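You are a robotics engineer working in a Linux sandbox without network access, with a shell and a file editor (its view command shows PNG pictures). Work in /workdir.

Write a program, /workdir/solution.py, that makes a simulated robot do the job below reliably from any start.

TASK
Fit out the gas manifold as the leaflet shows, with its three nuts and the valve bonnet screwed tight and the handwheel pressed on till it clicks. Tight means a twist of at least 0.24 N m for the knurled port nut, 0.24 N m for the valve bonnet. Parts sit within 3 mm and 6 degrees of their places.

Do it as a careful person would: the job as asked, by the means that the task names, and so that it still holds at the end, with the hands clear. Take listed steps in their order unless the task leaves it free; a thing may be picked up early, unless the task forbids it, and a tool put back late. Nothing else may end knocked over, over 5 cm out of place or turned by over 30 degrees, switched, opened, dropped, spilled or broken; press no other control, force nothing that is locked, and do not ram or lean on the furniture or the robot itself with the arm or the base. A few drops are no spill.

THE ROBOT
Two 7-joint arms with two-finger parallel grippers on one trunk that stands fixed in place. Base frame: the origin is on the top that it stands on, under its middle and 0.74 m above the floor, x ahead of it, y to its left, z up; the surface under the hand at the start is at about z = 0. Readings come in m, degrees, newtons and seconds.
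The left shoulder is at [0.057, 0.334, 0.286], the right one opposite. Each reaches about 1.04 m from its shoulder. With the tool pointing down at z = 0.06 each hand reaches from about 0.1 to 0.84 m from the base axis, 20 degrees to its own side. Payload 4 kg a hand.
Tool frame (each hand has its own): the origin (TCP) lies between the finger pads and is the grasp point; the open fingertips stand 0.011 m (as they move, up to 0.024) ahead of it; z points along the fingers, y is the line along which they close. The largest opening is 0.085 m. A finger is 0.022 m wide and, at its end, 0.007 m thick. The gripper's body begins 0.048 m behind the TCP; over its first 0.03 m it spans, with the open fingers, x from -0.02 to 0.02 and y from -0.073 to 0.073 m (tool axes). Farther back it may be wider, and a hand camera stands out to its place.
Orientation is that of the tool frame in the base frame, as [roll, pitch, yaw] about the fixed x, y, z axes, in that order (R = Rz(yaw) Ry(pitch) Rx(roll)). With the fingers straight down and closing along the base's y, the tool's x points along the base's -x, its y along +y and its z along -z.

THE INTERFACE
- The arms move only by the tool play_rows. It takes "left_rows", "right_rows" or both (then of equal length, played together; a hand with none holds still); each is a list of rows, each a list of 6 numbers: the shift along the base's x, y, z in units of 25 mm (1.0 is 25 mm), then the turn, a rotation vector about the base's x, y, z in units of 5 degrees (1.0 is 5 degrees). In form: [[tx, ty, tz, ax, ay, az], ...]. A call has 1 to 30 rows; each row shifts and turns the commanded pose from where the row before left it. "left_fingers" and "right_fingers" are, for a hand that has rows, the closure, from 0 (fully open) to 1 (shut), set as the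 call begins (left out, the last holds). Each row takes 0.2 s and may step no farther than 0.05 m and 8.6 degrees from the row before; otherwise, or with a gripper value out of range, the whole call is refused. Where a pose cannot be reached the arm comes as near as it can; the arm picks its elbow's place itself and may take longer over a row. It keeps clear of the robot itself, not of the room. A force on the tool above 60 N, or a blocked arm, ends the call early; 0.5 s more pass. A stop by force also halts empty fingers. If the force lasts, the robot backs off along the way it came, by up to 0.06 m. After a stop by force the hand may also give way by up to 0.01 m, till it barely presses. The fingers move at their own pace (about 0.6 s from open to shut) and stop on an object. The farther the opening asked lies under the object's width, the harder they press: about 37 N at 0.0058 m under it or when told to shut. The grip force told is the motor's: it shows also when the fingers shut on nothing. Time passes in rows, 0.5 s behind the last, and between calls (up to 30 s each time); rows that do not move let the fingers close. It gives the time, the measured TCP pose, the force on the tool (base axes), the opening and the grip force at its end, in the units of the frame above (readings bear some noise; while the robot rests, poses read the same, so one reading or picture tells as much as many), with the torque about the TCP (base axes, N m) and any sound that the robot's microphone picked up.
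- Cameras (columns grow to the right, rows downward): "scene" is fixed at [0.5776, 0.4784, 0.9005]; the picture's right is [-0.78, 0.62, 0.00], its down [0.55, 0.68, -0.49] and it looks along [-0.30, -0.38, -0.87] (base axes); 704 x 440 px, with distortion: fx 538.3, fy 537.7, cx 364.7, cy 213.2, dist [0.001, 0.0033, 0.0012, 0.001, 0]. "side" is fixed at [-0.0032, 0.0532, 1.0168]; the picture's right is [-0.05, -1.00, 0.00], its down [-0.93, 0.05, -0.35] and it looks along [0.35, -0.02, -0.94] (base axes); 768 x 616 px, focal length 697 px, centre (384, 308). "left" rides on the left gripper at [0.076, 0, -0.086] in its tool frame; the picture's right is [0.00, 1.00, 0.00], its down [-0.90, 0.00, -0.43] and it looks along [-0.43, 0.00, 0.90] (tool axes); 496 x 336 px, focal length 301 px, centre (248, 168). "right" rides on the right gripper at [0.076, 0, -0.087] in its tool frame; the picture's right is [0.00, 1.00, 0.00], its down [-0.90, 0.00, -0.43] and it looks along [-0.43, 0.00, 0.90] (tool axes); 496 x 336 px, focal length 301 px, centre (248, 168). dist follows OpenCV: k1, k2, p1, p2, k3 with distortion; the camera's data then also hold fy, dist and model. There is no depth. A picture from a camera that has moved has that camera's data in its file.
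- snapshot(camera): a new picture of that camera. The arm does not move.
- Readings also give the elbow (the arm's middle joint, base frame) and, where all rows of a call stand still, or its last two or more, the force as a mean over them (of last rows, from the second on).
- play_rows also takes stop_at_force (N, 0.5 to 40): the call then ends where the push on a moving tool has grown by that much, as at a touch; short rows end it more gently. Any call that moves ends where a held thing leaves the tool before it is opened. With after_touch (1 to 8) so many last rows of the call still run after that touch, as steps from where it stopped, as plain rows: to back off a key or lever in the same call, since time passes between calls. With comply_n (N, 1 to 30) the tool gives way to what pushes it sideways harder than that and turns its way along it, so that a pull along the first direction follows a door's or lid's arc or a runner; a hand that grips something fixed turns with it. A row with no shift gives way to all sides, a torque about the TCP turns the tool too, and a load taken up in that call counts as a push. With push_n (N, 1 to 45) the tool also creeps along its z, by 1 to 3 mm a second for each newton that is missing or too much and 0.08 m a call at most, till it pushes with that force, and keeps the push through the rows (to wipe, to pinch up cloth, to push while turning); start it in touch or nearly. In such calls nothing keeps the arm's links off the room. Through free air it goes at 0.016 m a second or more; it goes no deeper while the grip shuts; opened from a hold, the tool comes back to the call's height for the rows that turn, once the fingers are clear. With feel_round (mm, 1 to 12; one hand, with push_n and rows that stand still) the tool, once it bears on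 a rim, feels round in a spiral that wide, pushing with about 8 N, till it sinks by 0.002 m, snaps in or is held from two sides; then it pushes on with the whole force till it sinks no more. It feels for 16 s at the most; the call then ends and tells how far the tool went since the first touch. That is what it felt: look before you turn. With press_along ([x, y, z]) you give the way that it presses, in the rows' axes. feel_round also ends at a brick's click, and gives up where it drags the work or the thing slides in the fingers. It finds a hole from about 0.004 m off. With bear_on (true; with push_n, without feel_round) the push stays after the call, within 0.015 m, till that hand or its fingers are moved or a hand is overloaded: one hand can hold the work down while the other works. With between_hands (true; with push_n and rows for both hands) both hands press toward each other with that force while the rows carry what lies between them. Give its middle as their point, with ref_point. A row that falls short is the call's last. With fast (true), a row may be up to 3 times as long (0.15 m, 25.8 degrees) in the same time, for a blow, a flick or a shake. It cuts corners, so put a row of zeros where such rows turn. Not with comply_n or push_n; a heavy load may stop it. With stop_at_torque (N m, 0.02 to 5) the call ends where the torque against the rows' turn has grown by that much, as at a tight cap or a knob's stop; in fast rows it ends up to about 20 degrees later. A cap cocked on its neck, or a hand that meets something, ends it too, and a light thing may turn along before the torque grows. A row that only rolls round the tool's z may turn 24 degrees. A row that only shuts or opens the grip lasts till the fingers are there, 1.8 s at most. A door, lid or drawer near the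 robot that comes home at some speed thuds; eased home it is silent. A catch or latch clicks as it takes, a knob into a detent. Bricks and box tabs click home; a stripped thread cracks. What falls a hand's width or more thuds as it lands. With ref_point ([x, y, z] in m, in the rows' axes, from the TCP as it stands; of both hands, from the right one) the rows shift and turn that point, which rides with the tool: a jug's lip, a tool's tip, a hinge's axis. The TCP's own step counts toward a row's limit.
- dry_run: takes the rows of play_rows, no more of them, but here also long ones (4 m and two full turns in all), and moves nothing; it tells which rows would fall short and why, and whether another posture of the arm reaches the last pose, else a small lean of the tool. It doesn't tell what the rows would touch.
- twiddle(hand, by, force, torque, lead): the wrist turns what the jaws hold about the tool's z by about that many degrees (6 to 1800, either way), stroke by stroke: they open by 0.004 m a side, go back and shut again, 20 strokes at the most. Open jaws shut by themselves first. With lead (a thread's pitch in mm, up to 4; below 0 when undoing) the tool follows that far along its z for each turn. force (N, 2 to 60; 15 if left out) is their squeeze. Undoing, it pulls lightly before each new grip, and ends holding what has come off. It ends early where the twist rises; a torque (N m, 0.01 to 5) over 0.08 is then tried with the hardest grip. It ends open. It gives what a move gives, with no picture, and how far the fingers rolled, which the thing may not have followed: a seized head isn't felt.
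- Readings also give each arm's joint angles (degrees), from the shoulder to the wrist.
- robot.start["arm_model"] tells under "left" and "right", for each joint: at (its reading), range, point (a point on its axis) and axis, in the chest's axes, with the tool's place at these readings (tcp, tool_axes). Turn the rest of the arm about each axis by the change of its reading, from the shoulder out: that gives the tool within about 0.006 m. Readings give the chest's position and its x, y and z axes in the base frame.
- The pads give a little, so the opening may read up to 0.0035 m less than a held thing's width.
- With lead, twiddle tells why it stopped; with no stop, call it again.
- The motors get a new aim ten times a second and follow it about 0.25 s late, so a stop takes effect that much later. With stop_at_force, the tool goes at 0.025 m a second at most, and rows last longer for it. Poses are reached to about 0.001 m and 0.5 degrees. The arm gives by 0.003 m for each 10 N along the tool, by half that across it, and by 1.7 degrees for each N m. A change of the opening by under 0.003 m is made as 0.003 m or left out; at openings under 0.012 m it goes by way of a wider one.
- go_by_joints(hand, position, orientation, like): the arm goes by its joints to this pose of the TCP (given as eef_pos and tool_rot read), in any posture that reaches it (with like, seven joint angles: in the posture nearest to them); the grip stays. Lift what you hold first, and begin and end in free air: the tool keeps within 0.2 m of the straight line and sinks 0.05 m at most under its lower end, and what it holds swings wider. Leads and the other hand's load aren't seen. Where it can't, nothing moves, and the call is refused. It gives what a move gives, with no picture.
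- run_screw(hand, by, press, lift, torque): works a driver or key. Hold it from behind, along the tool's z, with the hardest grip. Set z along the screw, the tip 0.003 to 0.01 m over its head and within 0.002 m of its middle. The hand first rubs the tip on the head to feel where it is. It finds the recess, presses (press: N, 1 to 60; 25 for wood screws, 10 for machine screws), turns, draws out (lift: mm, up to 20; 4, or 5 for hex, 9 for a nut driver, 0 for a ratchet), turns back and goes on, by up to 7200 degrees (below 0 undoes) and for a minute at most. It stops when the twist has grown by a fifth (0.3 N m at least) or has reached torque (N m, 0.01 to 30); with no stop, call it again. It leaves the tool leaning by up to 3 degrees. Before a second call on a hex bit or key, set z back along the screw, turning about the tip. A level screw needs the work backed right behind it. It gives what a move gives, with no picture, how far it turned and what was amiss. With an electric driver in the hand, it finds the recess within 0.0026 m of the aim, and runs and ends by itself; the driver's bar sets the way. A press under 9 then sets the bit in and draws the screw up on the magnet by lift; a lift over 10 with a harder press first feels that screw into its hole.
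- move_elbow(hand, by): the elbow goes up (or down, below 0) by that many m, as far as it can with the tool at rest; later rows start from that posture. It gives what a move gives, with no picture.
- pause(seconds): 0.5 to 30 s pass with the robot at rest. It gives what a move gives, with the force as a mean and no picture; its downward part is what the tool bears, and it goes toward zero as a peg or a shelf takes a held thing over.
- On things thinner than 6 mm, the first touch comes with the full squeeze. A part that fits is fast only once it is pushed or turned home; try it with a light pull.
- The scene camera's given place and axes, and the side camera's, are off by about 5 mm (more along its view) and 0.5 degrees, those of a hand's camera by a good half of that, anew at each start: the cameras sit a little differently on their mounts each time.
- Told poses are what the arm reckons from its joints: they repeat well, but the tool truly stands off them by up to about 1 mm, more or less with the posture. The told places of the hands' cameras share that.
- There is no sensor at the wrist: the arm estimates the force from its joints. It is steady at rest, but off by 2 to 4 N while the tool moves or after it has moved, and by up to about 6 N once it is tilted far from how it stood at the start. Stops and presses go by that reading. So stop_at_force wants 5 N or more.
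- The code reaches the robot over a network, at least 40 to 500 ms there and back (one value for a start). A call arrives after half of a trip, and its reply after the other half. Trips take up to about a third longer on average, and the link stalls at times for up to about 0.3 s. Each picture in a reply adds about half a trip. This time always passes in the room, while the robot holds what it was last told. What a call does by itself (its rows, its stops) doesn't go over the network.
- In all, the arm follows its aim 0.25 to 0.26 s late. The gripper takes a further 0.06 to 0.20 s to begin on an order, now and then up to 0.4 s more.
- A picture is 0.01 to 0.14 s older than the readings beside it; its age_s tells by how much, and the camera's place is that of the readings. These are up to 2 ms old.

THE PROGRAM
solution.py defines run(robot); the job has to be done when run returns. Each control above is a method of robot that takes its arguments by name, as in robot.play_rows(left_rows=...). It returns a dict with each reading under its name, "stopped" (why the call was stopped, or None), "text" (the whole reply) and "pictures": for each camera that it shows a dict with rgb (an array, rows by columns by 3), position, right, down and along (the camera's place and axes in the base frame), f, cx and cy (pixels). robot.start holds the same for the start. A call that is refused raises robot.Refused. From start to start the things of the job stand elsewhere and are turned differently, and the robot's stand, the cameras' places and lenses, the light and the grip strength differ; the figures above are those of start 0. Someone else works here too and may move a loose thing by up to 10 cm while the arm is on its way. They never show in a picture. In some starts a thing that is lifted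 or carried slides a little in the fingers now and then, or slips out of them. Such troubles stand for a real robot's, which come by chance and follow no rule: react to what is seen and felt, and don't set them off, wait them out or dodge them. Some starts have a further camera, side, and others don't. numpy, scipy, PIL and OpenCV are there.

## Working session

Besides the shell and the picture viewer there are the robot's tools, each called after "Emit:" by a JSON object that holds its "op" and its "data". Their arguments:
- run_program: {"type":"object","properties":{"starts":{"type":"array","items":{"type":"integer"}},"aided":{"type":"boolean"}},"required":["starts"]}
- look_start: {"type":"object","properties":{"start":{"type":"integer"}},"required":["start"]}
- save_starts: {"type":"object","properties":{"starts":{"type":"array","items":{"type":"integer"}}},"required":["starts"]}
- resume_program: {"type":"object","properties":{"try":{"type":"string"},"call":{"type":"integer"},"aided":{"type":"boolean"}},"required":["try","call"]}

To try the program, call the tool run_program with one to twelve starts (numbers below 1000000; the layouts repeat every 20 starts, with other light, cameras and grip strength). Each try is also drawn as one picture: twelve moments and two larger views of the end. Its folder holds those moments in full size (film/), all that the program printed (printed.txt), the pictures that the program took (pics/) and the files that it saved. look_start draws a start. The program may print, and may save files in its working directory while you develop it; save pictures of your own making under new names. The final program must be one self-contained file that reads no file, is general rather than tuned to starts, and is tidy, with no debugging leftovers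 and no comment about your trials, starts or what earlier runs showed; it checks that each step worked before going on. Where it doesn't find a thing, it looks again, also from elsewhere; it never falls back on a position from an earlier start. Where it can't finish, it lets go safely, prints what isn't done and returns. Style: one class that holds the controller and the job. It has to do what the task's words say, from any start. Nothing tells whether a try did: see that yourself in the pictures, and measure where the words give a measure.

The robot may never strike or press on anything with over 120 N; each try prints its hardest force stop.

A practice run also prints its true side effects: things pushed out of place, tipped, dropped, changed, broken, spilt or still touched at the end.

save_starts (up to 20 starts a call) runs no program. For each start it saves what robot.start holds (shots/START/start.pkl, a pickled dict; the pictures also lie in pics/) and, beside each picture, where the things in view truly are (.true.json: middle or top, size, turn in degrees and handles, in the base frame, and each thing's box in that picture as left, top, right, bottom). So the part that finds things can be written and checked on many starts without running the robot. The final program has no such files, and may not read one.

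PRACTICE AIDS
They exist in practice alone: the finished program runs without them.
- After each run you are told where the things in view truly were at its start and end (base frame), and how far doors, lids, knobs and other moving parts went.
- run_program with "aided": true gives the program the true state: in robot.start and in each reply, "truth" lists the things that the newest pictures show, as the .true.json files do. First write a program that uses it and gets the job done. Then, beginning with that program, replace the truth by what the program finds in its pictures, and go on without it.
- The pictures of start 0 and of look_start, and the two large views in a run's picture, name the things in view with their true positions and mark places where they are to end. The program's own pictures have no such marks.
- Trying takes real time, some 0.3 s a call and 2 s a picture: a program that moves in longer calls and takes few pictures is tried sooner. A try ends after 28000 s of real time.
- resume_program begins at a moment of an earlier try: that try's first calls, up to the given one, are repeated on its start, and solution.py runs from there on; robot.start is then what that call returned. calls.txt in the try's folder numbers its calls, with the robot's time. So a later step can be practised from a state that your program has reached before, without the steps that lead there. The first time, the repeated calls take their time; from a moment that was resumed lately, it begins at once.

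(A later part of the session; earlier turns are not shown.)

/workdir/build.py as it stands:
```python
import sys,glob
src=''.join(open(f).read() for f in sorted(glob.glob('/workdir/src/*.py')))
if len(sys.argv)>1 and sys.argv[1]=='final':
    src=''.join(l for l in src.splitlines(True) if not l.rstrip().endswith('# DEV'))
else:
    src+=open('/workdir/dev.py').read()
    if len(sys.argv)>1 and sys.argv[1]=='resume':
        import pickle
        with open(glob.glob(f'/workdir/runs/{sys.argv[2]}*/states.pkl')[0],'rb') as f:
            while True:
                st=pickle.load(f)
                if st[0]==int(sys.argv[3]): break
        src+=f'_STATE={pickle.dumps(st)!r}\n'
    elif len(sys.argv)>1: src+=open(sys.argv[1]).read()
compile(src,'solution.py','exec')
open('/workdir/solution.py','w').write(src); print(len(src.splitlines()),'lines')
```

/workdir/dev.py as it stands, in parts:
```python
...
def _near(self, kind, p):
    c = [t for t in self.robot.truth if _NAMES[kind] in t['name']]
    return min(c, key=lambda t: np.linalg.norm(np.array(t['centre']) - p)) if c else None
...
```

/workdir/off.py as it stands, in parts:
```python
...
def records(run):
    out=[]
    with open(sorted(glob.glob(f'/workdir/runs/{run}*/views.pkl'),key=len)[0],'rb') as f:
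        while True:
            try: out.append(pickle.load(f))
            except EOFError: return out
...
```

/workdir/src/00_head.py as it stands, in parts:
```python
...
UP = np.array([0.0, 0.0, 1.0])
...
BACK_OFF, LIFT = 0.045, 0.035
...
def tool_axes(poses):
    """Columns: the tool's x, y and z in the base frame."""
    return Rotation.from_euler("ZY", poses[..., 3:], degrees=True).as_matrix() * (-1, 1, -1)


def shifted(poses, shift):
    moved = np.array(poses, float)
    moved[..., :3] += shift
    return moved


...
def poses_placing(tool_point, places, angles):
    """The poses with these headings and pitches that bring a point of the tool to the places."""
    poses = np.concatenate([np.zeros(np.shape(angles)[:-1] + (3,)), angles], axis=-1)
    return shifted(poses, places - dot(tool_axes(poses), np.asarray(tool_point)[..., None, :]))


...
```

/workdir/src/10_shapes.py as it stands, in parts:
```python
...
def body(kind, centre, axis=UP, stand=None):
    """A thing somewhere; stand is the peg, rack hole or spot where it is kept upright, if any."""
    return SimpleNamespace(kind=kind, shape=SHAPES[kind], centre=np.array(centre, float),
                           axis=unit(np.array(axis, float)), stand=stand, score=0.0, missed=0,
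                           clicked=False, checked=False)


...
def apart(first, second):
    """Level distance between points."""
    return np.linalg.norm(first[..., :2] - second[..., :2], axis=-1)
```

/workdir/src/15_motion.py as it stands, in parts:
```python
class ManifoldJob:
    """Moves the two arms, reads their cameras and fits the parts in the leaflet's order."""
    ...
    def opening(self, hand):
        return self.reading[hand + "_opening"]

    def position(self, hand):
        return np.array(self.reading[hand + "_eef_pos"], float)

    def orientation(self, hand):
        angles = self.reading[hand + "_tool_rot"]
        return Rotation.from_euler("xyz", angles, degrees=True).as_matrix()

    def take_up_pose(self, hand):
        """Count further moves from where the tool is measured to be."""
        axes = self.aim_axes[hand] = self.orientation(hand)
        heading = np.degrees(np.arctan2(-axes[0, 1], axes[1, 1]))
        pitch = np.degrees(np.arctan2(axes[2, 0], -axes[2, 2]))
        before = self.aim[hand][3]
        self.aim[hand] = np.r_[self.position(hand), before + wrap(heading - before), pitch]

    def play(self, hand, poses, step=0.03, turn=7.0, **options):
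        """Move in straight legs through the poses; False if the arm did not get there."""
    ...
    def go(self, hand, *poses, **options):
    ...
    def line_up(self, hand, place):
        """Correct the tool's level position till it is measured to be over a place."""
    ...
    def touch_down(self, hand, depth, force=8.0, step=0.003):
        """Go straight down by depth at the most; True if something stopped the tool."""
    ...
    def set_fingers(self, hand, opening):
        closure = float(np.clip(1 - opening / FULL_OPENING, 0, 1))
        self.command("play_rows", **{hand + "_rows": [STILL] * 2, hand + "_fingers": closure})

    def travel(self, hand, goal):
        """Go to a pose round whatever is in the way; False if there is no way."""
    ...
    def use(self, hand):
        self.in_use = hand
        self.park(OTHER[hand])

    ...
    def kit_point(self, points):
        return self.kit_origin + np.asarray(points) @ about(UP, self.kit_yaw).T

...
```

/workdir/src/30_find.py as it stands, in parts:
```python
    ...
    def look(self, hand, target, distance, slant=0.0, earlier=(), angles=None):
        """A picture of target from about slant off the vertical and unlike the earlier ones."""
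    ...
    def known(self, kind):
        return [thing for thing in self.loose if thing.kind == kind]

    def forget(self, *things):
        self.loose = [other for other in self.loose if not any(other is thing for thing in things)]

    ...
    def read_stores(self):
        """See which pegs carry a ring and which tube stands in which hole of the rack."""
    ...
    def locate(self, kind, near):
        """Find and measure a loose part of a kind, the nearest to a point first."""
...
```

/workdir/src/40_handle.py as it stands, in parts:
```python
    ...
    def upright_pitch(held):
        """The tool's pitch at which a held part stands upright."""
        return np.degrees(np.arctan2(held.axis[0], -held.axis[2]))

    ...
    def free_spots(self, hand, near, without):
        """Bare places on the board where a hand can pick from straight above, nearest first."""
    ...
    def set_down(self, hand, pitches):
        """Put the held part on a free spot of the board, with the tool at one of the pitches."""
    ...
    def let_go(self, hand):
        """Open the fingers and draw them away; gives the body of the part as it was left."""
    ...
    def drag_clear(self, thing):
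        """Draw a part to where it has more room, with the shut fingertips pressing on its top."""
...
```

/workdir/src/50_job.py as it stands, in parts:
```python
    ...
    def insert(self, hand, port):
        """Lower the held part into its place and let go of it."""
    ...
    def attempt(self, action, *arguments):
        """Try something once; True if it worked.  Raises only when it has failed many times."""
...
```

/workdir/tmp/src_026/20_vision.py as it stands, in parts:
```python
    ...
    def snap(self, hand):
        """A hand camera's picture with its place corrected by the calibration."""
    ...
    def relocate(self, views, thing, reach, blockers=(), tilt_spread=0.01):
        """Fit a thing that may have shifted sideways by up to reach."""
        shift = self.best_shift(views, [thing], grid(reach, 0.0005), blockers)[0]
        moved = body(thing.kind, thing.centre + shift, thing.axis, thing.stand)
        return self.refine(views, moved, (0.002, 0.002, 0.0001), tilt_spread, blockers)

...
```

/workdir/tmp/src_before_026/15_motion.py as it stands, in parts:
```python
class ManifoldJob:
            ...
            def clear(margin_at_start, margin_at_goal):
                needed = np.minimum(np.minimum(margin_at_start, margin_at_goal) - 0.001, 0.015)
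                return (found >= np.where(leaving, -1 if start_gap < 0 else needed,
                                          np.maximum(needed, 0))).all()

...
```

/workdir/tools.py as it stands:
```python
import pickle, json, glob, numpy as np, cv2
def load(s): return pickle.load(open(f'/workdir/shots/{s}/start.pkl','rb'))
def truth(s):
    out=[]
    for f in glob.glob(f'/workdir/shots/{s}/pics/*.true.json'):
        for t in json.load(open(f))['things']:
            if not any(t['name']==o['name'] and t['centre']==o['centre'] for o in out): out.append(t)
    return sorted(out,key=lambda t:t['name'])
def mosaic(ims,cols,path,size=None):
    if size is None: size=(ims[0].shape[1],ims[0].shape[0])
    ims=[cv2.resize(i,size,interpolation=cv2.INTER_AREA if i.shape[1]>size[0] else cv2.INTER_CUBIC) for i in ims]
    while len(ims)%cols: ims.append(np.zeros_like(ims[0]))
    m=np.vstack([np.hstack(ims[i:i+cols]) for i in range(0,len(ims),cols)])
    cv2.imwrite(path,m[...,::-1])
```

Emit:
{"op": "run_program", "data": {"starts": [48,44], "aided": true}}

```text
start 48: the program crashed; ended at 280 s after 198 calls; force stops 0; side effects: none; picture: runs/027_start48/film.png
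truly, at the start (base frame, m): seal ring middle [0.31, 0.37, 0.021], turned -90.0 degrees; brass ferrule middle [0.158, 0.209, 0.017], turned 174.0 degrees; copper inlet pipe middle [0.41, 0.268, 0.049], turned -90.0 degrees; seal ring middle [0.31, 0.315, 0.021], turned -90.0 degrees; brass ferrule middle [0.128, 0.057, 0.007], turned -51.0 degrees; ceramic probe tube middle [0.41, 0.372, 0.049], turned -90.0 degrees; seal ring middle [0.31, 0.26, 0.021], turned -90.0 degrees; brass ferrule middle [0.165, 0.383, 0.017], turned 4.0 degrees; blanking rod middle [0.41, 0.32, 0.049], turned -90.0 degrees; valve poppet middle [0.333, -0.229, 0.024], turned 95.0 degrees; knurled port nut middle [0.23, 0.076, 0.022], turned -148.0 degrees; knurled port nut middle [0.157, -0.198, 0.022], turned 12.0 degrees; knurled port nut middle [0.216, -0.322, 0.022], turned -38.0 degrees; valve bonnet middle [0.363, -0.328, 0.031], turned -39.0 degrees; valve handwheel middle [0.383, -0.228, 0.019], turned 22.0 degrees; gas manifold middle [0.365, 0.03, 0.054], turned -90.0 degrees
truly, at the end (base frame, m): seal ring middle [0.309, 0.371, 0.021], turned -89.0 degrees; brass ferrule middle [0.158, 0.209, 0.017], turned 174.0 degrees; copper inlet pipe middle [0.41, 0.268, 0.049], turned -90.0 degrees; seal ring middle [0.309, 0.316, 0.021], turned -90.0 degrees; brass ferrule middle [0.128, 0.057, 0.007], turned -51.0 degrees; ceramic probe tube middle [0.41, 0.372, 0.049], turned -90.0 degrees; seal ring middle [0.245, 0.15, 0.02], turned 159.0 degrees; brass ferrule middle [0.165, 0.383, 0.017], turned 4.0 degrees; blanking rod middle [0.41, 0.32, 0.049], turned -90.0 degrees; valve poppet middle [0.333, -0.229, 0.024], turned 95.0 degrees; knurled port nut middle [0.23, 0.076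, 0.022], turned -148.0 degrees; knurled port nut middle [0.157, -0.198, 0.022], turned 12.0 degrees; knurled port nut middle [0.216, -0.322, 0.022], turned -38.0 degrees; valve bonnet middle [0.363, -0.328, 0.031], turned -39.0 degrees; valve handwheel middle [0.383, -0.228, 0.019], turned 22.0 degrees; manifold kit board middle [0.32, 0.03, 0.015], turned -90.0 degrees
Traceback (most recent call last):
  File "solution.py", line 1963, in run
    try: job.run()
         ~~~~~~~^^
  File "solution.py", line 1989, in _exp
    self.go(hand, shifted(pose, LIFT * UP), step=0.012); self.snap(hand)
    ~~~~~~~^^^^^^^^^^^^^^^^^^^^^^^^^^^^^^^^^^^^^^^^^^^^
  File "solution.py", line 396, in go
    raise RuntimeError(f"the {hand} arm stopped short: {self.reading['stopped']}")
RuntimeError: the left arm stopped short: stopped in row 3 (left hand): the held thing left the tool; the commanded pose is now the measured one

start 44: the program crashed; ended at 295 s after 204 calls; force stops 0; side effects: none; picture: runs/027_start44/film.png
truly, at the start (base frame, m): seal ring middle [0.31, 0.32, 0.021], turned -90.0 degrees; brass ferrule middle [0.191, 0.212, 0.017], turned 154.0 degrees; copper inlet pipe middle [0.41, 0.218, 0.049], turned -90.0 degrees; seal ring middle [0.31, 0.265, 0.021], turned -90.0 degrees; brass ferrule middle [0.153, 0.384, 0.007], turned -99.0 degrees; ceramic probe tube middle [0.41, 0.322, 0.049], turned -90.0 degrees; seal ring middle [0.31, 0.21, 0.021], turned -90.0 degrees; brass ferrule middle [0.129, 0.281, 0.007], turned -151.0 degrees; blanking rod middle [0.41, 0.27, 0.049], turned -90.0 degrees; valve poppet middle [0.352, -0.274, 0.024], turned 23.0 degrees; knurled port nut middle [0.184, -0.138, 0.022], turned -86.0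 degrees; knurled port nut middle [0.126, 0.074, 0.012], turned 129.0 degrees; knurled port nut middle [0.173, -0.244, 0.022], turned -143.0 degrees; valve bonnet middle [0.455, -0.367, 0.031], turned -108.0 degrees; valve handwheel middle [0.325, -0.35, 0.019], turned 14.0 degrees; manifold leaflet middle [0.59, -0.02, 0.133], turned -90.0 degrees
truly, at the end (base frame, m): seal ring middle [0.31, 0.32, 0.021], turned -90.0 degrees; brass ferrule middle [0.191, 0.212, 0.017], turned 154.0 degrees; copper inlet pipe middle [0.41, 0.218, 0.049], turned -90.0 degrees; seal ring middle [0.309, 0.266, 0.021], turned -88.0 degrees; brass ferrule middle [0.153, 0.384, 0.007], turned -99.0 degrees; ceramic probe tube middle [0.41, 0.322, 0.049], turned -90.0 degrees; seal ring middle [0.246, 0.121, 0.012], turned -114.0 degrees; brass ferrule middle [0.129, 0.281, 0.007], turned -151.0 degrees; blanking rod middle [0.41, 0.27, 0.049], turned -90.0 degrees; valve poppet middle [0.352, -0.274, 0.024], turned 23.0 degrees; knurled port nut middle [0.184, -0.138, 0.022], turned -86.0 degrees; knurled port nut middle [0.126, 0.074, 0.012], turned 129.0 degrees; knurled port nut middle [0.173, -0.244, 0.022], turned -143.0 degrees; valve bonnet middle [0.455, -0.367, 0.031], turned -108.0 degrees; valve handwheel middle [0.325, -0.35, 0.019], turned 14.0 degrees; manifold kit board middle [0.32, -0.02, 0.015], turned -90.0 degrees
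Traceback (most recent call last):
  File "solution.py", line 1963, in run
    try: job.run()
         ~~~~~~~^^
  File "solution.py", line 1989, in _exp
    self.go(hand, shifted(pose, LIFT * UP), step=0.012); self.snap(hand)
    ~~~~~~~^^^^^^^^^^^^^^^^^^^^^^^^^^^^^^^^^^^^^^^^^^^^
  File "solution.py", line 396, in go
    raise RuntimeError(f"the {hand} arm stopped short: {self.reading['stopped']}")
RuntimeError: the left arm stopped short: stopped in row 2 (left hand): the held thing left the tool; the commanded pose is now the measured one
```

```bash
cd /workdir; for s in 48 44; do grep -E "TRY|left the" runs/027_start$s/log.txt | cut -c1-170; echo; done; python - <<'EOF'
import sys; sys.path.insert(0,'/workdir')
from off import *
R=records('027_start48'); print([t for t in R[-1]['truth'] if 'ring' in t['name']][-1])
EOF
```

```text
94 p34 158s TRY 1 5 OK True 0.0335 (0.0136, 1.6, 0.0345, -1.1, -0.0012) 0.0136 [0.0001 0.0005 0.0214] 10
105 p36 171s TRY 0 5 FAIL True 0.0333 (0.0145, 2.1, 0.0343, 2.1, 0.0017) 0.014 [0.0016 0.0017 0.058 ] 0
113 p38 181s TRY 0 3 FAIL True 0.0334 (0.0161, 0.1, 0.0341, 2.4, 0.0017) 0.0161 [ 0.0007 -0.003 0.058 ] 0
122 p40 191s TRY 1 3 FAIL True 0.0335 (0.0163, 0.8, 0.0343, -1.5, -0.0011) 0.0161 [0.0012 0.0002 0.0575] 0
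130 p42 200s TRY 0 8 OK True 0.0334 (0.0103, 9.7, 0.0345, 1.7, -0.0011) 0.0103 [ 0.0005 -0.0001 0.0219] 5
142 p44 214s TRY -1 4 OK True 0.0334 (0.012, 2.0, 0.0344, 6.6, -0.0018) 0.0124 [ 0.0012 -0.0001 0.0216] 1
154 p46 228s TRY 1 12 FAIL True 0.0333 (0.0064, 0.0, 0.0344, -1.5, -0.0019) 0.0064 [-0.0003 -0.0012 0.05 ] 88
163 p48 239s TRY 1 5 FAIL True 0.0333 (0.0145, 0.1, 0.0344, -0.9, 0.0009) 0.0145 [ 0.0009 -0.0012 0.0495] 90
171 p50 248s TRY 0 5 FAIL True 0.0335 (0.0145, 0.5, 0.0343, 2.3, -0.0025) 0.014 [-0.0003 -0.0093 0.0577] 180
179 p52 258s TRY 0 3 OK True 0.0332 (0.0163, 0.5, 0.0342, 2.3, 0.0003) 0.0163 [ 0.0007 -0.0001 0.0216] 173
191 p54 271s TRY 1 3 FAIL True 0.0331 (0.0163, 0.1, 0.0343, -1.1, -0.002) 0.0163 [0.0039 0.0039 0.0581] 180
   [198 play_rows] stopped in row 3 (left hand): the held thing left the tool; the commanded pose is now the measured one []
RuntimeError: the left arm stopped short: stopped in row 3 (left hand): the held thing left the tool; the commanded pose is now the measured one

99 p35 172s TRY 1 5 FAIL True 0.0336 (0.0137, 0.1, 0.0347, 2.7, -0.0016) 0.0137 [-0.0012 -0.0125 0.0573] 180
107 p37 182s TRY 0 5 OK True 0.0336 (0.0144, 1.7, 0.0344, 2.1, 0.0015) 0.0144 [ 0.0013 -0.0006 0.0198] 163
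118 p39 195s TRY 0 3 OK True 0.0333 (0.0169, 2.0, 0.0343, 2.9, 0.0008) 0.0166 [-0.001 -0. 0.021] 172
130 p41 208s TRY 1 3 FAIL True 0.0334 (0.0169, 0.4, 0.0343, 0.7, -0.0021) 0.0166 [0.0002 0.0023 0.0582] 180
138 p43 217s TRY 0 8 FAIL True 0.0334 (0.0112, 0.1, 0.0343, 3.5, -0.0024) 0.0112 [-0.0037 0.0002 0.0501] 90
147 p45 228s TRY -1 4 FAIL True 0.0335 (0.0155, 0.9, 0.0343, 6.8, -0.0009) 0.0151 [0.0006 0.0016 0.0498] 90
156 p47 238s TRY 1 12 FAIL True 0.0334 (0.0068, 0.1, 0.0344, 1.0, -0.0017) 0.0068 [-0.0013 0.0008 0.0495] 90
165 p49 249s TRY 1 5 FAIL True 0.0336 (0.014, 0.1, 0.0346, 0.7, 0.0005) 0.014 [-0.0003 -0.0007 0.0491] 90
173 p51 258s TRY 0 5 FAIL True 0.0335 (0.014, 0.0, 0.0342, 3.9, -0.0019) 0.014 [-0.0001 0.0021 0.0498] 90
   [179 play_rows] stopped in row 2 (left hand): the held thing left the tool; the commanded pose is now the measured one []
181 p53 268s TRY 0 3 FAIL False 0.0333 (0.0166, 0.3, 0.0343, 1.7, 0.0002) 0.0166 [-0.0002 -0.0005 0.052 ] 90
189 p55 277s TRY 1 3 FAIL False 0.0339 (0.0166, 0.0, 0.0344, 2.7, -0.0031) 0.0166 [0.0009 0.0027 0.0521] 90
197 p57 286s TRY 0 8 FAIL False 0.0332 (0.0112, 0.0, 0.0344, 2.2, -0.0018) 0.0112 [-0.0006 -0.0086 0.0594] 0
   [203 play_rows] stopped in row 2 (left hand): the held thing left the tool; the commanded pose is now the measured one []
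   [204 play_rows] stopped in row 2 (left hand): the held thing left the tool; the commanded pose is now the measured one []
RuntimeError: the left arm stopped short: stopped in row 2 (left hand): the held thing left the tool; the commanded pose is now the measured one

{'name': 'seal ring', 'centre': [0.244, 0.151, 0.012], 'size': [0.02, 0.02, 0.004], 'yaw': 111.0, 'tilt': 180, 'foot_top_z': [0.01, 0.014]}
```

```bash
cd /workdir; cat > x7.py <<'EOF'

# experiment: ways to pinch a flat ring, and dragging
def _true(self, kind, p): return np.array(_near(self, kind, p)['centre'])
def _exp(self):
    rng = np.random.default_rng(5)
    for action in (self.prepare, self.take_inventory):
        while not self.attempt(action): continue
    while not self.attempt(self.fetch, 'ring', 'GAS'): pass
    hand = self.in_use
    self.set_down(hand, [0])
    ring = self.loose[-1]; home = ring.centre.copy(); heading = self.aim[hand][3]
    self.loose = [t for t in self.loose if not (t.kind == 'ring' and t.stand)] ; self.read_stores = lambda: None
    def one(rise, steps):
        self.set_fingers(hand, 0.025); view = self.snap(hand)
        t = _near(self, 'ring', home); c = np.array(t['centre'])
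        if 20 < t['tilt'] < 160 or apart(c, self.position(hand)) > 0.04:
            self.forget(*self.known('ring')); self.loose.append(body('ring', c)); self.failures.clear()
            self.log('EDGE', c, t['tilt'])
            if self.attempt(self.fetch, 'ring', 'GAS'):
                self.log('EDGE got', self.upright_pitch(self.held[self.in_use])); self.attempt(self.empty_hands)
            self.use(hand); self.set_fingers(hand, 0.025); self.look(hand, self.last_seen['ring'] * (1, 1, 0), 0.25)
            c = _true(self, 'ring', home); self.travel(hand, np.r_[c[:2], 0.07, heading, 0])
            return
        self.go(hand, np.r_[c[:2], 0.075, heading + rng.uniform(-15, 15), 0])
        seen = self.relocate([self.snap(hand)], body('ring', np.r_[c[:2], 0.0119]), 0.003).centre
        self.take_up_pose(hand)
        pose = np.r_[seen[:2], 0.0355, self.aim[hand][3], 0]
        self.play(hand, [pose], step=0.004, stop_at_force=8.0)
        self.line_up(hand, pose[:3])
        touched = self.touch_down(hand, 0.004, 6.0, 0.001); z = self.position(hand)[2]
        if touched and rise: self.go(hand, shifted(self.aim[hand], 0.001 * rise * UP))
        g = []
        for o in steps:
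            self.set_fingers(hand, o / 1000); g.append((self.opening(hand), self.reading[hand + '_grip_force']))
        g += [self.position(hand)[2], self.reading[hand + '_wrist_force'][2], round(float((self.position(hand) - seen) @ tool_axes(pose)[:, 1]), 4)]
        self.play(hand, [shifted(pose, LIFT * UP)], step=0.012); self.play(hand, [shifted(pose, LIFT * UP)], step=0.012); self.snap(hand)
        t = _near(self, 'ring', self.position(hand))
        self.log('TRY', rise, steps, 'OK' if t['centre'][2] > 0.03 else 'FAIL', touched, z, g, self.opening(hand), (t['centre'] - self.position(hand)) @ self.orientation(hand), t.get('tilt'))
        if t['centre'][2] > 0.03:
            self.go(hand, np.r_[home[:2], 0.036, pose[3:]], step=0.012); self.set_fingers(hand, 0.025); self.go(hand, shifted(self.aim[hand], LIFT * UP))
    for rep in range(6):
        for rise, steps in ((0, (21.5, 18.3, 15)), (1, (21.5, 18.3, 15)), (0, (20.3, 17)), (1, (15,)), (1, (21.5, 18.3, 15, 11.5))):
            try: one(rise, steps)
            except RuntimeError as e: self.log('TROUBLE', e)
    self.forget(*self.known('ring')); self.last_seen['ring'] = self.position(hand)
    for kind in ('ring', 'copper pipe'):
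      try:
        if kind != 'ring':
            self.set_fingers(hand, 0.05); self.snap(hand)
            while not self.attempt(self.fetch, kind, 'GAS'): pass
            hand = self.in_use; held = self.held[hand]
            spot = self.free_spots(hand, self.kit_point((-0.12, 0.1, 0)), ())[0]
            self.travel(hand, poses_placing(held.centre, spot + 0.055 * UP, np.r_[self.aim[hand][3], 25])); self.let_go(hand)
        for rep in range(4):
            try:
                thing = self.locate(kind, home); before = _true(self, kind, thing.centre)
                self.drag_clear(thing); self.snap(self.in_use)
                self.log('DRAG', kind, _true(self, kind, thing.centre) - before, _near(self, kind, thing.centre).get('tilt'))
            except RuntimeError as e: self.log('TROUBLE', e)
        self.__dict__.pop('read_stores', None); self.read_stores()
      except RuntimeError as e: self.log('TROUBLE', e)
ManifoldJob.run = _exp
EOF
python build.py x7.py
```

```text
2028 lines
```

Emit:
{"op": "run_program", "data": {"starts": [48,44], "aided": true}}

```text
start 48: the program ran to its end; ended at 867 s after 661 calls; force stops 0; side effects: none; picture: runs/028_start48/film.png
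truly, at the start (base frame, m): seal ring middle [0.31, 0.37, 0.021], turned -90.0 degrees; brass ferrule middle [0.158, 0.209, 0.017], turned 174.0 degrees; copper inlet pipe middle [0.41, 0.268, 0.049], turned -90.0 degrees; seal ring middle [0.31, 0.315, 0.021], turned -90.0 degrees; brass ferrule middle [0.128, 0.057, 0.007], turned -51.0 degrees; ceramic probe tube middle [0.41, 0.372, 0.049], turned -90.0 degrees; seal ring middle [0.31, 0.26, 0.021], turned -90.0 degrees; brass ferrule middle [0.165, 0.383, 0.017], turned 4.0 degrees; blanking rod middle [0.41, 0.32, 0.049], turned -90.0 degrees; valve poppet middle [0.333, -0.229, 0.024], turned 95.0 degrees; knurled port nut middle [0.23, 0.076, 0.022], turned -148.0 degrees; knurled port nut middle [0.157, -0.198, 0.022], turned 12.0 degrees; knurled port nut middle [0.216, -0.322, 0.022], turned -38.0 degrees; valve bonnet middle [0.363, -0.328, 0.031], turned -39.0 degrees; valve handwheel middle [0.383, -0.228, 0.019], turned 22.0 degrees; gas manifold middle [0.365, 0.03, 0.054], turned -90.0 degrees
truly, at the end (base frame, m): seal ring middle [0.309, 0.37, 0.021], turned -90.0 degrees; brass ferrule middle [0.158, 0.209, 0.017], turned 174.0 degrees; copper inlet pipe middle [0.249, 0.012, 0.016], turned 9.0 degrees; seal ring middle [0.309, 0.314, 0.021], turned -95.0 degrees; brass ferrule middle [0.128, 0.057, 0.007], turned -51.0 degrees; ceramic probe tube middle [0.41, 0.372, 0.049], turned -90.0 degrees; seal ring middle [0.242, 0.156, 0.012], turned -87.0 degrees; brass ferrule middle [0.165, 0.383, 0.017], turned 4.0 degrees; blanking rod middle [0.41, 0.32, 0.049], turned -90.0 degrees; valve poppet middle [0.333, -0.229, 0.024], turned 95.0 degrees; knurled port nut middle [0.23, 0.076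, 0.022], turned -148.0 degrees; knurled port nut middle [0.157, -0.198, 0.022], turned 12.0 degrees; knurled port nut middle [0.216, -0.322, 0.022], turned -38.0 degrees; valve bonnet middle [0.363, -0.328, 0.031], turned -39.0 degrees; valve handwheel middle [0.383, -0.228, 0.019], turned 22.0 degrees; gas manifold middle [0.365, 0.03, 0.054], turned -90.0 degrees

start 44: the program ran to its end; ended at 849 s after 678 calls; force stops 0; side effects: none; picture: runs/028_start44/film.png
truly, at the start (base frame, m): seal ring middle [0.31, 0.32, 0.021], turned -90.0 degrees; brass ferrule middle [0.191, 0.212, 0.017], turned 154.0 degrees; copper inlet pipe middle [0.41, 0.218, 0.049], turned -90.0 degrees; seal ring middle [0.31, 0.265, 0.021], turned -90.0 degrees; brass ferrule middle [0.153, 0.384, 0.007], turned -99.0 degrees; ceramic probe tube middle [0.41, 0.322, 0.049], turned -90.0 degrees; seal ring middle [0.31, 0.21, 0.021], turned -90.0 degrees; brass ferrule middle [0.129, 0.281, 0.007], turned -151.0 degrees; blanking rod middle [0.41, 0.27, 0.049], turned -90.0 degrees; valve poppet middle [0.352, -0.274, 0.024], turned 23.0 degrees; knurled port nut middle [0.184, -0.138, 0.022], turned -86.0 degrees; knurled port nut middle [0.126, 0.074, 0.012], turned 129.0 degrees; knurled port nut middle [0.173, -0.244, 0.022], turned -143.0 degrees; valve bonnet middle [0.455, -0.367, 0.031], turned -108.0 degrees; valve handwheel middle [0.325, -0.35, 0.019], turned 14.0 degrees; manifold leaflet middle [0.59, -0.02, 0.133], turned -90.0 degrees
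truly, at the end (base frame, m): seal ring middle [0.31, 0.321, 0.021], turned -89.0 degrees; brass ferrule middle [0.191, 0.212, 0.017], turned 154.0 degrees; copper inlet pipe middle [0.409, 0.218, 0.049], turned -79.0 degrees; seal ring middle [0.309, 0.266, 0.021], turned -89.0 degrees; brass ferrule middle [0.153, 0.384, 0.007], turned -99.0 degrees; ceramic probe tube middle [0.41, 0.322, 0.049], turned -90.0 degrees; seal ring middle [0.243, 0.139, 0.012], turned -124.0 degrees; brass ferrule middle [0.129, 0.281, 0.007], turned -151.0 degrees; blanking rod middle [0.41, 0.27, 0.049], turned -90.0 degrees; valve poppet middle [0.352, -0.274, 0.024], turned 23.0 degrees; knurled port nut middle [0.184, -0.138, 0.022], turned -86.0 degrees; knurled port nut middle [0.126, 0.074, 0.012], turned 129.0 degrees; knurled port nut middle [0.173, -0.244, 0.022], turned -143.0 degrees; valve bonnet middle [0.455, -0.367, 0.031], turned -108.0 degrees; valve handwheel middle [0.325, -0.35, 0.019], turned 14.0 degrees; gas manifold middle [0.365, -0.02, 0.054], turned -90.0 degrees
```

```bash
cd /workdir; for s in 48 44; do grep -E "TRY|EDGE|DRAG|TROUBLE|drag" runs/028_start$s/log.txt | cut -d' ' -f2- | sed 's/0\.0/.0/g' | cut -c1-190; echo; done
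```

```text
p32 150s TROUBLE the fingers missed the ring
p38 187s TRY 0 (21.5, 18.3, 15) OK True .0338 [(.0221, 0.4), (.0184, 1.2), (.014, 1.8), .0342, -0.7, -.0001] .014 [-.0001 .0002 .0228] 0
p41 203s TRY 1 (21.5, 18.3, 15) OK True .0339 [(.0221, 0.2), (.0179, 0.5), (.014, 1.9), .0351, -0.5, -.0004] .0136 [.0004 0. .0235] 0
p44 219s TRY 0 (20.3, 17) OK True .0339 [(.0205, 0.3), (.0168, 0.4), .0342, -1.1, .0] .0168 [.0018 .0002 .0223] 0
p47 235s TRY 1 (15,) OK True .0339 [(.0152, 1.3), .0351, 0.3, -.0004] .0152 [.0008 .0005 .0231] 0
p50 253s TRY 1 (21.5, 18.3, 15, 11.5) FAIL True .0339 [(.0212, .0), (.0184, 0.2), (.014, 1.7), (.0097, 0.1), .0364, 5.9, .0004] .0097 [.0012 .0007 .0584] 0
p53 269s TRY 0 (21.5, 18.3, 15) FAIL True .0339 [(.0216, 0.3), (.0191, 0.5), (.0147, 0.1), .0342, -2.0, -.0007] .0147 [.0023 .0078 .0586] 0
p56 284s TRY 1 (21.5, 18.3, 15) FAIL True .034 [(.0216, 0.1), (.0191, 0.6), (.0136, 2.5), .0351, -0.7, -.0004] .0156 [ .0012 -.001 .0581] 0
p59 296s TRY 0 (20.3, 17) FAIL True .0338 [(.0207, 0.2), (.0173, 1.2), .0341, .0, -.0005] .0168 [.0009 .0001 .0588] 0
p62 308s TRY 1 (15,) OK True .0338 [(.0152, 1.4), .0349, -1.8, -.0005] .0152 [-.0002 .0004 .0227] 2
p65 327s TRY 1 (21.5, 18.3, 15, 11.5) FAIL True .0339 [(.0212, .0), (.0184, 0.6), (.014, 2.3), (.0115, 4.9), .0356, 0.3, .0001] .0124 [.002 .0018 .0587] 0
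p68 339s TRY 0 (21.5, 18.3, 15) OK True .0339 [(.0216, 0.1), (.0189, 0.9), (.0136, 2.0), .0343, .0, .0] .0136 [ .0008 -.0001 .0209] 9
p71 357s TRY 1 (21.5, 18.3, 15) OK True .0339 [(.0216, 0.1), (.0184, 0.3), (.0136, 2.5), .035, -0.1, -.0005] .0136 [.0001 .0008 .0223] 1
p74 373s TRY 0 (20.3, 17) FAIL True .0338 [(.0205, .0), (.0177, 1.3), .0341, -1.1, -.0] .0173 [.0008 .0006 .0584] 0
p77 386s TRY 1 (15,) OK True .0338 [(.0156, 1.2), .0351, -1.6, -.0006] .0156 [.0008 .001 .0237] 0
p80 403s TRY 1 (21.5, 18.3, 15, 11.5) FAIL True .034 [(.0216, 0.1), (.0189, 0.3), (.0152, 0.7), (.0115, 3.6), .036, 0.7, -.0003] .0099 [.0018 .0005 .0583] 0
p83 418s TRY 0 (21.5, 18.3, 15) OK True .0338 [(.0212, 0.4), (.0191, .0), (.0161, 1.4), .0342, -1.4, -.0002] .0156 [.0003 0. .0237] 1
p86 435s TRY 1 (21.5, 18.3, 15) OK True .034 [(.0216, .0), (.0189, 0.6), (.0136, 2.3), .0352, -0.1, .0] .0136 [.0008 .0005 .0237] 0
p89 450s TRY 0 (20.3, 17) FAIL True .0338 [(.0205, 0.2), (.0179, 1.2), .0341, -1.0, -.0001] .0177 [.0007 .0002 .0584] 0
p92 461s TRY 1 (15,) FAIL True .0339 [(.0152, 1.1), .0351, 0.4, -.0002] .0145 [ .0011 -.0022 .0582] 0
p95 476s TRY 1 (21.5, 18.3, 15, 11.5) FAIL True .0337 [(.0216, .0), (.0189, 1.0), (.014, 3.3), (.0113, 0.1), .0365, 0.4, .0] .0113 [ .0018 -.0004 .0597] 0
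p98 490s TRY 0 (21.5, 18.3, 15) FAIL True .034 [(.0212, 0.1), (.0184, 0.8), (.0124, 3.5), .0344, -1.1, -.0005] .0152 [ .0012 -.0002 .0579] 0
p101 505s TRY 1 (21.5, 18.3, 15) FAIL True .0339 [(.0212, 0.1), (.0184, 0.6), (.0156, 0.2), .0362, 4.2, -.0004] .0156 [ .0005 -.0053 .0581] 0
p104 519s TRY 0 (20.3, 17) FAIL True .0338 [(.0205, .0), (.0177, 0.5), .0342, -0.4, -.0004] .0173 [.001 .0001 .0586] 0
p107 534s TRY 1 (15,) OK True .0338 [(.0156, 1.1), .0353, -0.8, .0] .0156 [ .001 -.0001 .0237] 0
p110 553s TRY 1 (21.5, 18.3, 15, 11.5) OK True .0339 [(.0216, 0.2), (.0189, 1.1), (.0136, 1.7), (.012, 4.2), .0353, -0.2, -.0002] .012 [ .0007 -.0029 .0226] 3
p113 569s TRY 0 (21.5, 18.3, 15) FAIL True .0339 [(.0216, .0), (.0191, 0.7), (.0161, 1.5), .0342, -1.2, -.0001] .0152 [.002 .0006 .0584] 0
p116 585s TRY 1 (21.5, 18.3, 15) FAIL True .034 [(.0212, .0), (.0184, 0.3), (.014, 2.3), .0354, -1.3, .0002] .0131 [.0002 .0083 .0581] 0
p119 599s TRY 0 (20.3, 17) FAIL True .0342 [(.0205, 0.1), (.0177, 0.8), .0345, -0.5, .0002] .0173 [-.0016 .0003 .0585] 0
p122 610s TRY 1 (15,) OK True .0341 [(.0156, 1.7), .0352, -0.6, -.0002] .0156 [.001 .0003 .0231] 1
p125 628s TRY 1 (21.5, 18.3, 15, 11.5) FAIL True .0341 [(.0216, .0), (.0189, .0), (.0136, 2.1), (.0115, 3.6), .0361, 8.8, .0002] .0103 [.0006 .005 .0584] 0
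p129 650s drag left [ 0.2384 0.1503 .0377 75. 0. ] [.03 0. 0. ] .001 .008
p129 656s  dragged [ .0302 .0002 -.003 ] [-1.2, -0.7, -2.5]
p130 657s DRAG ring [0. 0. 0.] 0
p133 672s drag left [ 0.2382 0.1501 .0378 345. 0. ] [.03 0. 0. ] .001 .008
p133 678s  dragged [ .0295 .0004 -.0028] [0.4, -0.5, -3.0]
p134 679s DRAG ring [0. 0. 0.] 0
p137 697s drag left [ 0.2386 0.1502 .0377 45. 0. ] [.03 0. 0. ] .001 .008
p137 703s  dragged [ .0306 -.0005 -.0031] [-0.1, .0, -2.2]
p138 705s DRAG ring [-.001 0. 0. ] 0
p143 727s drag left [ 0.2429 0.1486 .0377 60. 0. ] [.03 0. 0. ] .001 .008
p143 733s  dragged [ .0297 -.0006 -.0029] [-0.4, -0.8, -2.2]
p144 735s DRAG ring [0. .001 0. ] 0
p149 771s TROUBLE the left arm stopped short: stopped in row 16 (left hand): the arm was blocked (upper arm on something outside); the commanded pose is now the measured one
p155 802s drag left [ 0.2422 .0201 .0455 75. 0. ] [.03 0. 0. ] .001 .008
p155 808s  dragged [ .0304 -.0003 -.0009] [-0.6, -1.2, -1.9]
p156 809s DRAG copper pipe [ .01 -.001 0. ] 90
p159 828s drag left [ 0.2519 .0193 .0473 345. 0. ] [.03 0. 0. ] .001 .008
p159 834s  dragged [ .0308 -.0009 -.0027] [-0.3, -0.5, -0.7]
p160 836s DRAG copper pipe [.01 0. 0. ] 90
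p163 854s drag left [ 0.2627 .0184 .0453 45. 0. ] [-.0277 -.0115 0. ] .0008 .008
p163 860s  dragged [-.0271 -.0113 .0002] [1.6, 0.5, 1.0]
p164 861s DRAG copper pipe [-.012 -.007 0. ] 90

p36 177s TRY 0 (21.5, 18.3, 15) OK True .0338 [(.0216, 0.3), (.0187, 0.5), (.0148, 1.9), .0345, 0.6, .0004] .0148 [ .0008 -.0004 .0226] 0
p39 195s TRY 1 (21.5, 18.3, 15) OK True .0339 [(.0212, 0.1), (.0184, 0.1), (.0155, 1.1), .0352, 2.1, -.001] .0155 [ .0004 -.0023 .0237] 1
p42 211s TRY 0 (20.3, 17) FAIL True .034 [(.0205, 0.3), (.018, 0.6), .0343, 0.9, .0004] .0173 [ .0008 -.001 .0583] 0
p45 225s TRY 1 (15,) OK True .034 [(.0155, 1.0), .035, 0.4, .0006] .0158 [ .0015 -.0002 .0231] 0
p48 243s TRY 1 (21.5, 18.3, 15, 11.5) FAIL True .034 [(.0216, .0), (.0191, 0.6), (.0148, 1.5), (.0104, 0.1), .0364, 3.5, .0004] .0104 [.0003 .003 .0583] 0
p51 259s TRY 0 (21.5, 18.3, 15) FAIL True .034 [(.0216, 0.5), (.0191, 1.5), (.0166, 1.6), .0344, 1.9, .0003] .0158 [ .0011 -.0003 .0578] 0
p54 273s TRY 1 (21.5, 18.3, 15) OK True .034 [(.022, .0), (.018, 0.9), (.0148, 1.3), .0352, -0.5, -.0006] .0148 [ .001 -.0028 .023 ] 0
p57 290s TRY 0 (20.3, 17) FAIL True .0338 [(.0205, 0.5), (.0176, 0.8), .0341, 0.6, .0002] .0176 [.0012 .0004 .0588] 0
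p60 302s TRY 1 (15,) OK True .0339 [(.0151, 1.2), .0351, 0.4, -.0002] .0151 [ .0014 -.0006 .0235] 0
p63 321s TRY 1 (21.5, 18.3, 15, 11.5) FAIL True .0339 [(.022, 0.1), (.018, .0), (.0148, 0.7), (.0119, 3.0), .0357, 2.0, -.0005] .0108 [.0005 .0002 .0586] 0
p66 334s TRY 0 (21.5, 18.3, 15) OK True .034 [(.0216, 0.1), (.0187, 0.8), (.0144, 1.7), .0344, 1.8, .0001] .0144 [ .0005 -.001 .0226] 0
p69 351s TRY 1 (21.5, 18.3, 15) OK True .0339 [(.0212, .0), (.0184, 0.7), (.0158, 1.4), .0352, 1.8, .0001] .0158 [.0008 .0013 .0234] 0
p72 368s TRY 0 (20.3, 17) OK True .0342 [(.0209, 0.4), (.0144, 1.9), .0346, 1.2, -.0] .0144 [ .0005 -.0005 .0223] 0
p75 385s TRY 1 (15,) OK False .0339 [(.0133, 0.1), .0343, 10.6, -.0001] .0137 [ .0006 -.0001 .0231] 1
p78 406s TRY 1 (21.5, 18.3, 15, 11.5) OK True .0341 [(.0216, 0.1), (.0187, 0.2), (.0144, 1.9), (.0119, 3.6), .0355, 1.5, .0004] .0119 [ .0012 -.0002 .0234] 1
p81 422s TRY 0 (21.5, 18.3, 15) OK True .0338 [(.0216, 0.1), (.0184, 0.5), (.0144, 1.4), .0341, 1.9, -.0002] .0144 [ .0008 -0. .0221] 0
p84 440s TRY 1 (21.5, 18.3, 15) OK True .0338 [(.0212, 0.1), (.0184, 0.6), (.0148, 1.3), .0351, -1.1, -.0005] .0148 [ .0003 -.001 .0235] 0
p87 456s TRY 0 (20.3, 17) FAIL True .0338 [(.0212, .0), (.0176, 0.7), .0342, 0.7, -.0002] .0173 [ .0009 -.0008 .0587] 0
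p90 468s TRY 1 (15,) FAIL True .034 [(.0155, 0.7), .0353, 2.0, .0] .0151 [.0017 .0003 .0582] 0
p93 482s TRY 1 (21.5, 18.3, 15, 11.5) FAIL True .0338 [(.0212, 0.1), (.0184, 0.5), (.0148, 0.9), (.0108, .0), .0365, 3.1, -.0003] .0108 [ .0012 -.0042 .0586] 0
p96 497s TRY 0 (21.5, 18.3, 15) OK True .0339 [(.0216, 0.1), (.0191, 1.9), (.014, 1.3), .0344, 1.0, .0001] .014 [ .0008 -.0001 .0225] 0
p99 514s TRY 1 (21.5, 18.3, 15) FAIL True .034 [(.0216, .0), (.018, 1.0), (.0148, 1.2), .0354, 1.4, .0001] .014 [.0011 .0018 .0587] 0
p102 527s TRY 0 (20.3, 17) FAIL True .0338 [(.0202, 0.2), (.0173, 0.5), .0343, 1.9, .0002] .0169 [ .001 -0. .0588] 0
p105 539s TRY 1 (15,) FAIL True .0339 [(.0151, 1.5), .0352, 1.0, .0002] .0148 [ .0013 -.0014 .0588] 0
p108 554s TRY 1 (21.5, 18.3, 15, 11.5) FAIL True .0338 [(.0216, .0), (.0187, 0.3), (.0144, 1.4), (.0119, 2.2), .036, 4.7, -.0] .0104 [ 0. -.0004 .0585] 0
p111 568s TRY 0 (21.5, 18.3, 15) OK True .0339 [(.0212, 0.4), (.0187, .0), (.0144, 1.5), .0343, 1.7, .0] .0144 [ .0001 -.0006 .0218] 1
p114 585s TRY 1 (21.5, 18.3, 15) OK True .0336 [(.0212, 0.1), (.0184, 0.9), (.0144, 2.1), .0349, 1.9, .0] .0144 [ .0009 -.0002 .0238] 0
p117 602s TRY 0 (20.3, 17) FAIL True .0339 [(.0202, 0.3), (.0176, 0.6), .0343, 2.0, .0002] .0173 [.001 .0009 .0586] 0
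p120 617s TRY 1 (15,) FAIL True .0338 [(.0155, 1.7), .0361, 4.9, -.0006] .0151 [ .0018 -.0023 .0582] 0
p123 634s TRY 1 (21.5, 18.3, 15, 11.5) FAIL True .034 [(.0212, 0.1), (.0184, 1.2), (.0148, 1.1), (.0122, 3.0), .0357, 3.2, -.0005] .0108 [ .0003 -.0009 .0584] 0
p128 657s drag left [ 0.2392 0.1343 .0377 45. 0. ] [.03 0. 0. ] .001 .008
p128 663s  dragged [ .0306 -.0003 -.0029] [-1.5, 0.1, 1.6]
p129 664s DRAG ring [0. 0. 0.] 0
p134 684s drag left [ 0.2437 0.1319 .0377 120. 0. ] [.03 0. 0. ] .001 .008
p134 690s  dragged [ .0307 -.0002 -.0033] [-0.5, -1.4, 0.9]
p135 692s DRAG ring [-.001 0. 0. ] 0
p138 707s drag left [ 0.2384 0.134 .0376 60. 0. ] [.03 0. 0. ] .001 .008
p138 712s  dragged [ .0084 -.0005 -.0016] [0.8, -1.2, 4.7]
p139 714s DRAG ring [0. 0. 0.] 0
p142 730s drag left [ 0.2487 0.1445 .0377 105. 0. ] [.03 0. 0. ] .001 .008
p142 736s  dragged [ .0301 -.0004 -.0027] [-1.9, -0.4, 0.9]
p143 737s DRAG ring [0. 0. 0.] 0
p151 770s drag left [ 0.4097 0.2221 0.112 135. 0. ] [-.05 0. 0. ] -.0103 .008
p151 777s  dragged [-.0479 0. -.0014] [0.2, -1.3, 0.9]
p152 778s DRAG copper pipe [.001 0. 0. ] 0
p156 792s drag left [ 0.4107 0.2225 0.112 135. 0. ] [.05 0. 0. ] -.0103 .008
p156 799s  dragged [ .0502 -.0005 -.0014] [-0.6, 1.0, 0.3]
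p157 800s DRAG copper pipe [-.002 0. 0. ] 0
p161 814s drag left [ 0.4088 0.2226 0.112 135. 0. ] [-.05 0. 0. ] -.0095 .008
p161 821s  dragged [-.0478 -.0003 -.0008] [2.0, -1.3, 0.7]
p162 823s DRAG copper pipe [.002 0. 0. ] 0
p166 836s drag left [ 0.4105 0.2223 0.112 135. 0. ] [.05 0. 0. ] -.0105 .008
p166 843s  dragged [ .0507 -.0002 -.0015] [1.2, -1.0, 0.7]
p167 845s DRAG copper pipe [-.002 0. 0. ] 0
```

```bash
cd /workdir; grep -n -B14 -A8 "TROUBLE the left arm stopped short" runs/028_start48/log.txt | cut -c1-230; grep -l "blocked" runs/02[0-9]*/log.txt; grep -n "blocked" runs/028_start48/calls.txt | head -3; head -3 runs/028_start48/calls.txt | cut -c1-200
```

```text
200-591 p146 739s stored [0.3104 0.2602 0.0209] {'ring': 0.0}
201-591 p146 739s stored [0.3104 0.3152 0.0209] {'ring': 0.5351}
202-591 p146 739s stored [0.3104 0.3702 0.0209] {'ring': 0.4741}
203-591 p146 739s stored [0.4104 0.2682 0.0489] {'copper pipe': 0.8306, 'ceramic tube': 0.0, 'blanking rod': 0.0}
204-591 p146 739s stored [0.4104 0.3202 0.0489] {'copper pipe': 0.0, 'ceramic tube': 0.0, 'blanking rod': 0.5291}
205-591 p146 739s stored [0.4104 0.3722 0.0489] {'copper pipe': 0.0, 'ceramic tube': 0.8705, 'blanking rod': 0.0}
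206-596 p148 743s inspected copper pipe [0.4103 0.2687 0.0489] 0.0001 [-0. -0. 1.] 0.5879 | TRUE [0.41, 0.268, 0.049] tilt 0 err [ 0.3 0.7 -0.1]
207-596 p148 743s grasp left [ 0.4103 0.2687 0.0856 100. 0. ] 4.0818e-05 0.8198
208-599 p149 747s  last look [-0. 0.0003 -0. ] 0.6451 [-0.0003 -0. 0.0009]
209-602 p149 753s  gripped 0.0115 [-0.0002 0.0005 -0.0008] 36.0
210-603 p149 754s  lifted [0.0006 0. 0.0359] | TRUE held [0.0015 0.0004 0.0357] tilt 0 age 0
211-605 p149 764s  elbow left [0.2451 0.2721 0.6589] [0.1585 0.2099 0.6771] [0.1981, 0.239, 0.6731] [ 0.0009 -0.0006 -0.0002]
212-   [608 play_rows] stopped in row 16 (left hand): the arm was blocked (upper arm on something outside); the commanded pose is now []
213-608 p149 771s  play short left [ 0.3153 0.3066 0.1293 120. 15. ] [0.316 0.3076 0.1711] True [] [-80.0, 59.1, -104.1, 132.4, 45.3, 57.2, 31.8]
214:608 p149 771s TROUBLE the left arm stopped short: stopped in row 16 (left hand): the arm was blocked (upper arm on something outside); the commanded pose is now the measured one
215-610 p149 777s  elbow left [0.2522 0.6169 0.5271] [0.1227 0.3274 0.7021] [0.1311, 0.3881, 0.6968] [ 0.0005 0.0003 -0.0006]
216-613 p151 779s stored [0.3104 0.2602 0.0209] {'ring': 0.0}
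217-613 p151 779s stored [0.3104 0.3152 0.0209] {'ring': 0.6236}
218-613 p151 779s stored [0.3104 0.3702 0.0209] {'ring': 0.5700}
219-613 p151 779s stored [0.4104 0.2682 0.0489] {'copper pipe': 0.0, 'ceramic tube': 0.2072, 'blanking rod': 0.3239}
220-613 p151 779s stored [0.4104 0.3202 0.0489] {'copper pipe': 0.0, 'ceramic tube': 0.0, 'blanking rod': 0.0899}
221-613 p151 779s stored [0.4104 0.3722 0.0489] {'copper pipe': 0.0, 'ceramic tube': 0.8864, 'blanking rod': 0.0}
222-615 p151 785s  elbow left [0.2419 0.313 0.6651] [0.155 0.2385 0.6856] [0.1911, 0.2729, 0.682] [ 0.0003 -0.0003 -0. ]
runs/020_start23/log.txt
runs/028_start48/log.txt
1 4.0 s go_by_joints
2 6.6 s go_by_joints
3 10.3 s play_rows
```

```bash
cd /workdir; python - <<'EOF'
import glob,re,numpy as np
rows=[]
for f in sorted(glob.glob('runs/02[1-8]_*/log.txt')):
    L=open(f).read().split('\n')
    for i,l in enumerate(L):
        m=re.search(r' elbow (\w+) \[([^\]]*)\] \[([^\]]*)\] \[([^\]]*)\]',l)
        if m:
            a,b,c=[np.array(m.group(k).replace(',',' ').split(),float) for k in (2,3,4)]
            sh=np.array([0.06,0.33*(1 if m.group(1)=='left' else -1),0.286])
            lean=np.degrees(np.arccos((b-sh)[2]/np.linalg.norm(b-sh)))
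            rows.append((np.linalg.norm(a-b),abs(a[1]),a[2],lean,np.linalg.norm(c-b),f[5:16],l[:14]))
print(len(rows), len(glob.glob('runs/02[1-8]_*/log.txt')))
d=np.array([r[0] for r in rows]); print(np.percentile(d,[50,90,99]))
for r in sorted(rows,key=lambda r:-r[0])[:14]: print([round(float(x),3) for x in r[:5]],r[5:])
print()
for r in sorted(rows,key=lambda r:-r[1])[:10]: print([round(float(x),3) for x in r[:5]],r[5:])
EOF
```

```text
557 39
[0.08531061 0.12189441 0.22746263]
[0.362, 0.617, 0.527, 8.576, 0.062] ('028_start48', '610 p149 777s ')
[0.303, 0.584, 0.504, 28.914, 0.058] ('021_start25', '626 p123 1210s')
[0.29, 0.064, 0.34, 57.338, 0.062] ('021_start37', '685 p129 1234s')
[0.272, 0.397, 0.577, 18.286, 0.058] ('021_start37', '551 p109 981s ')
[0.259, 0.594, 0.511, 35.161, 0.053] ('022_start26', '673 p129 1353s')
[0.228, 0.486, 0.512, 42.728, 0.063] ('022_start26', '232 p57 455s  ')
[0.227, 0.242, 0.435, 54.881, 0.036] ('026_start46', '238 p59 528s  ')
[0.214, 0.518, 0.483, 48.482, 0.032] ('025_start29', '525 p169 1035s')
[0.195, 0.106, 0.637, 15.74, 0.057] ('022_start35', '612 p186 1115s')
[0.189, 0.532, 0.622, 22.315, 0.06] ('021_start25', '623 p122 1203s')
[0.184, 0.394, 0.608, 26.608, 0.049] ('028_start44', '535 p123 638s ')
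[0.17, 0.629, 0.522, 46.715, 0.058] ('021_start27', '628 p123 1160s')
[0.163, 0.284, 0.615, 27.328, 0.052] ('021_start37', '603 p119 1085s')
[0.16, 0.628, 0.346, 71.718, 0.039] ('026_start47', '661 p132 1226s')

[0.17, 0.629, 0.522, 46.715, 0.058] ('021_start27', '628 p123 1160s')
[0.16, 0.628, 0.346, 71.718, 0.039] ('026_start47', '661 p132 1226s')
[0.362, 0.617, 0.527, 8.576, 0.062] ('028_start48', '610 p149 777s ')
[0.259, 0.594, 0.511, 35.161, 0.053] ('022_start26', '673 p129 1353s')
[0.303, 0.584, 0.504, 28.914, 0.058] ('021_start25', '626 p123 1210s')
[0.115, 0.573, 0.629, 30.256, 0.048] ('026_start47', '619 p122 1140s')
[0.138, 0.548, 0.552, 44.588, 0.053] ('021_start37', '692 p130 1247s')
[0.071, 0.534, 0.583, 43.487, 0.053] ('026_start47', '639 p127 1182s')
[0.189, 0.532, 0.622, 22.315, 0.06] ('021_start25', '623 p122 1203s')
[0.08, 0.525, 0.617, 35.667, 0.05] ('026_start47', '606 p119 1109s')
```

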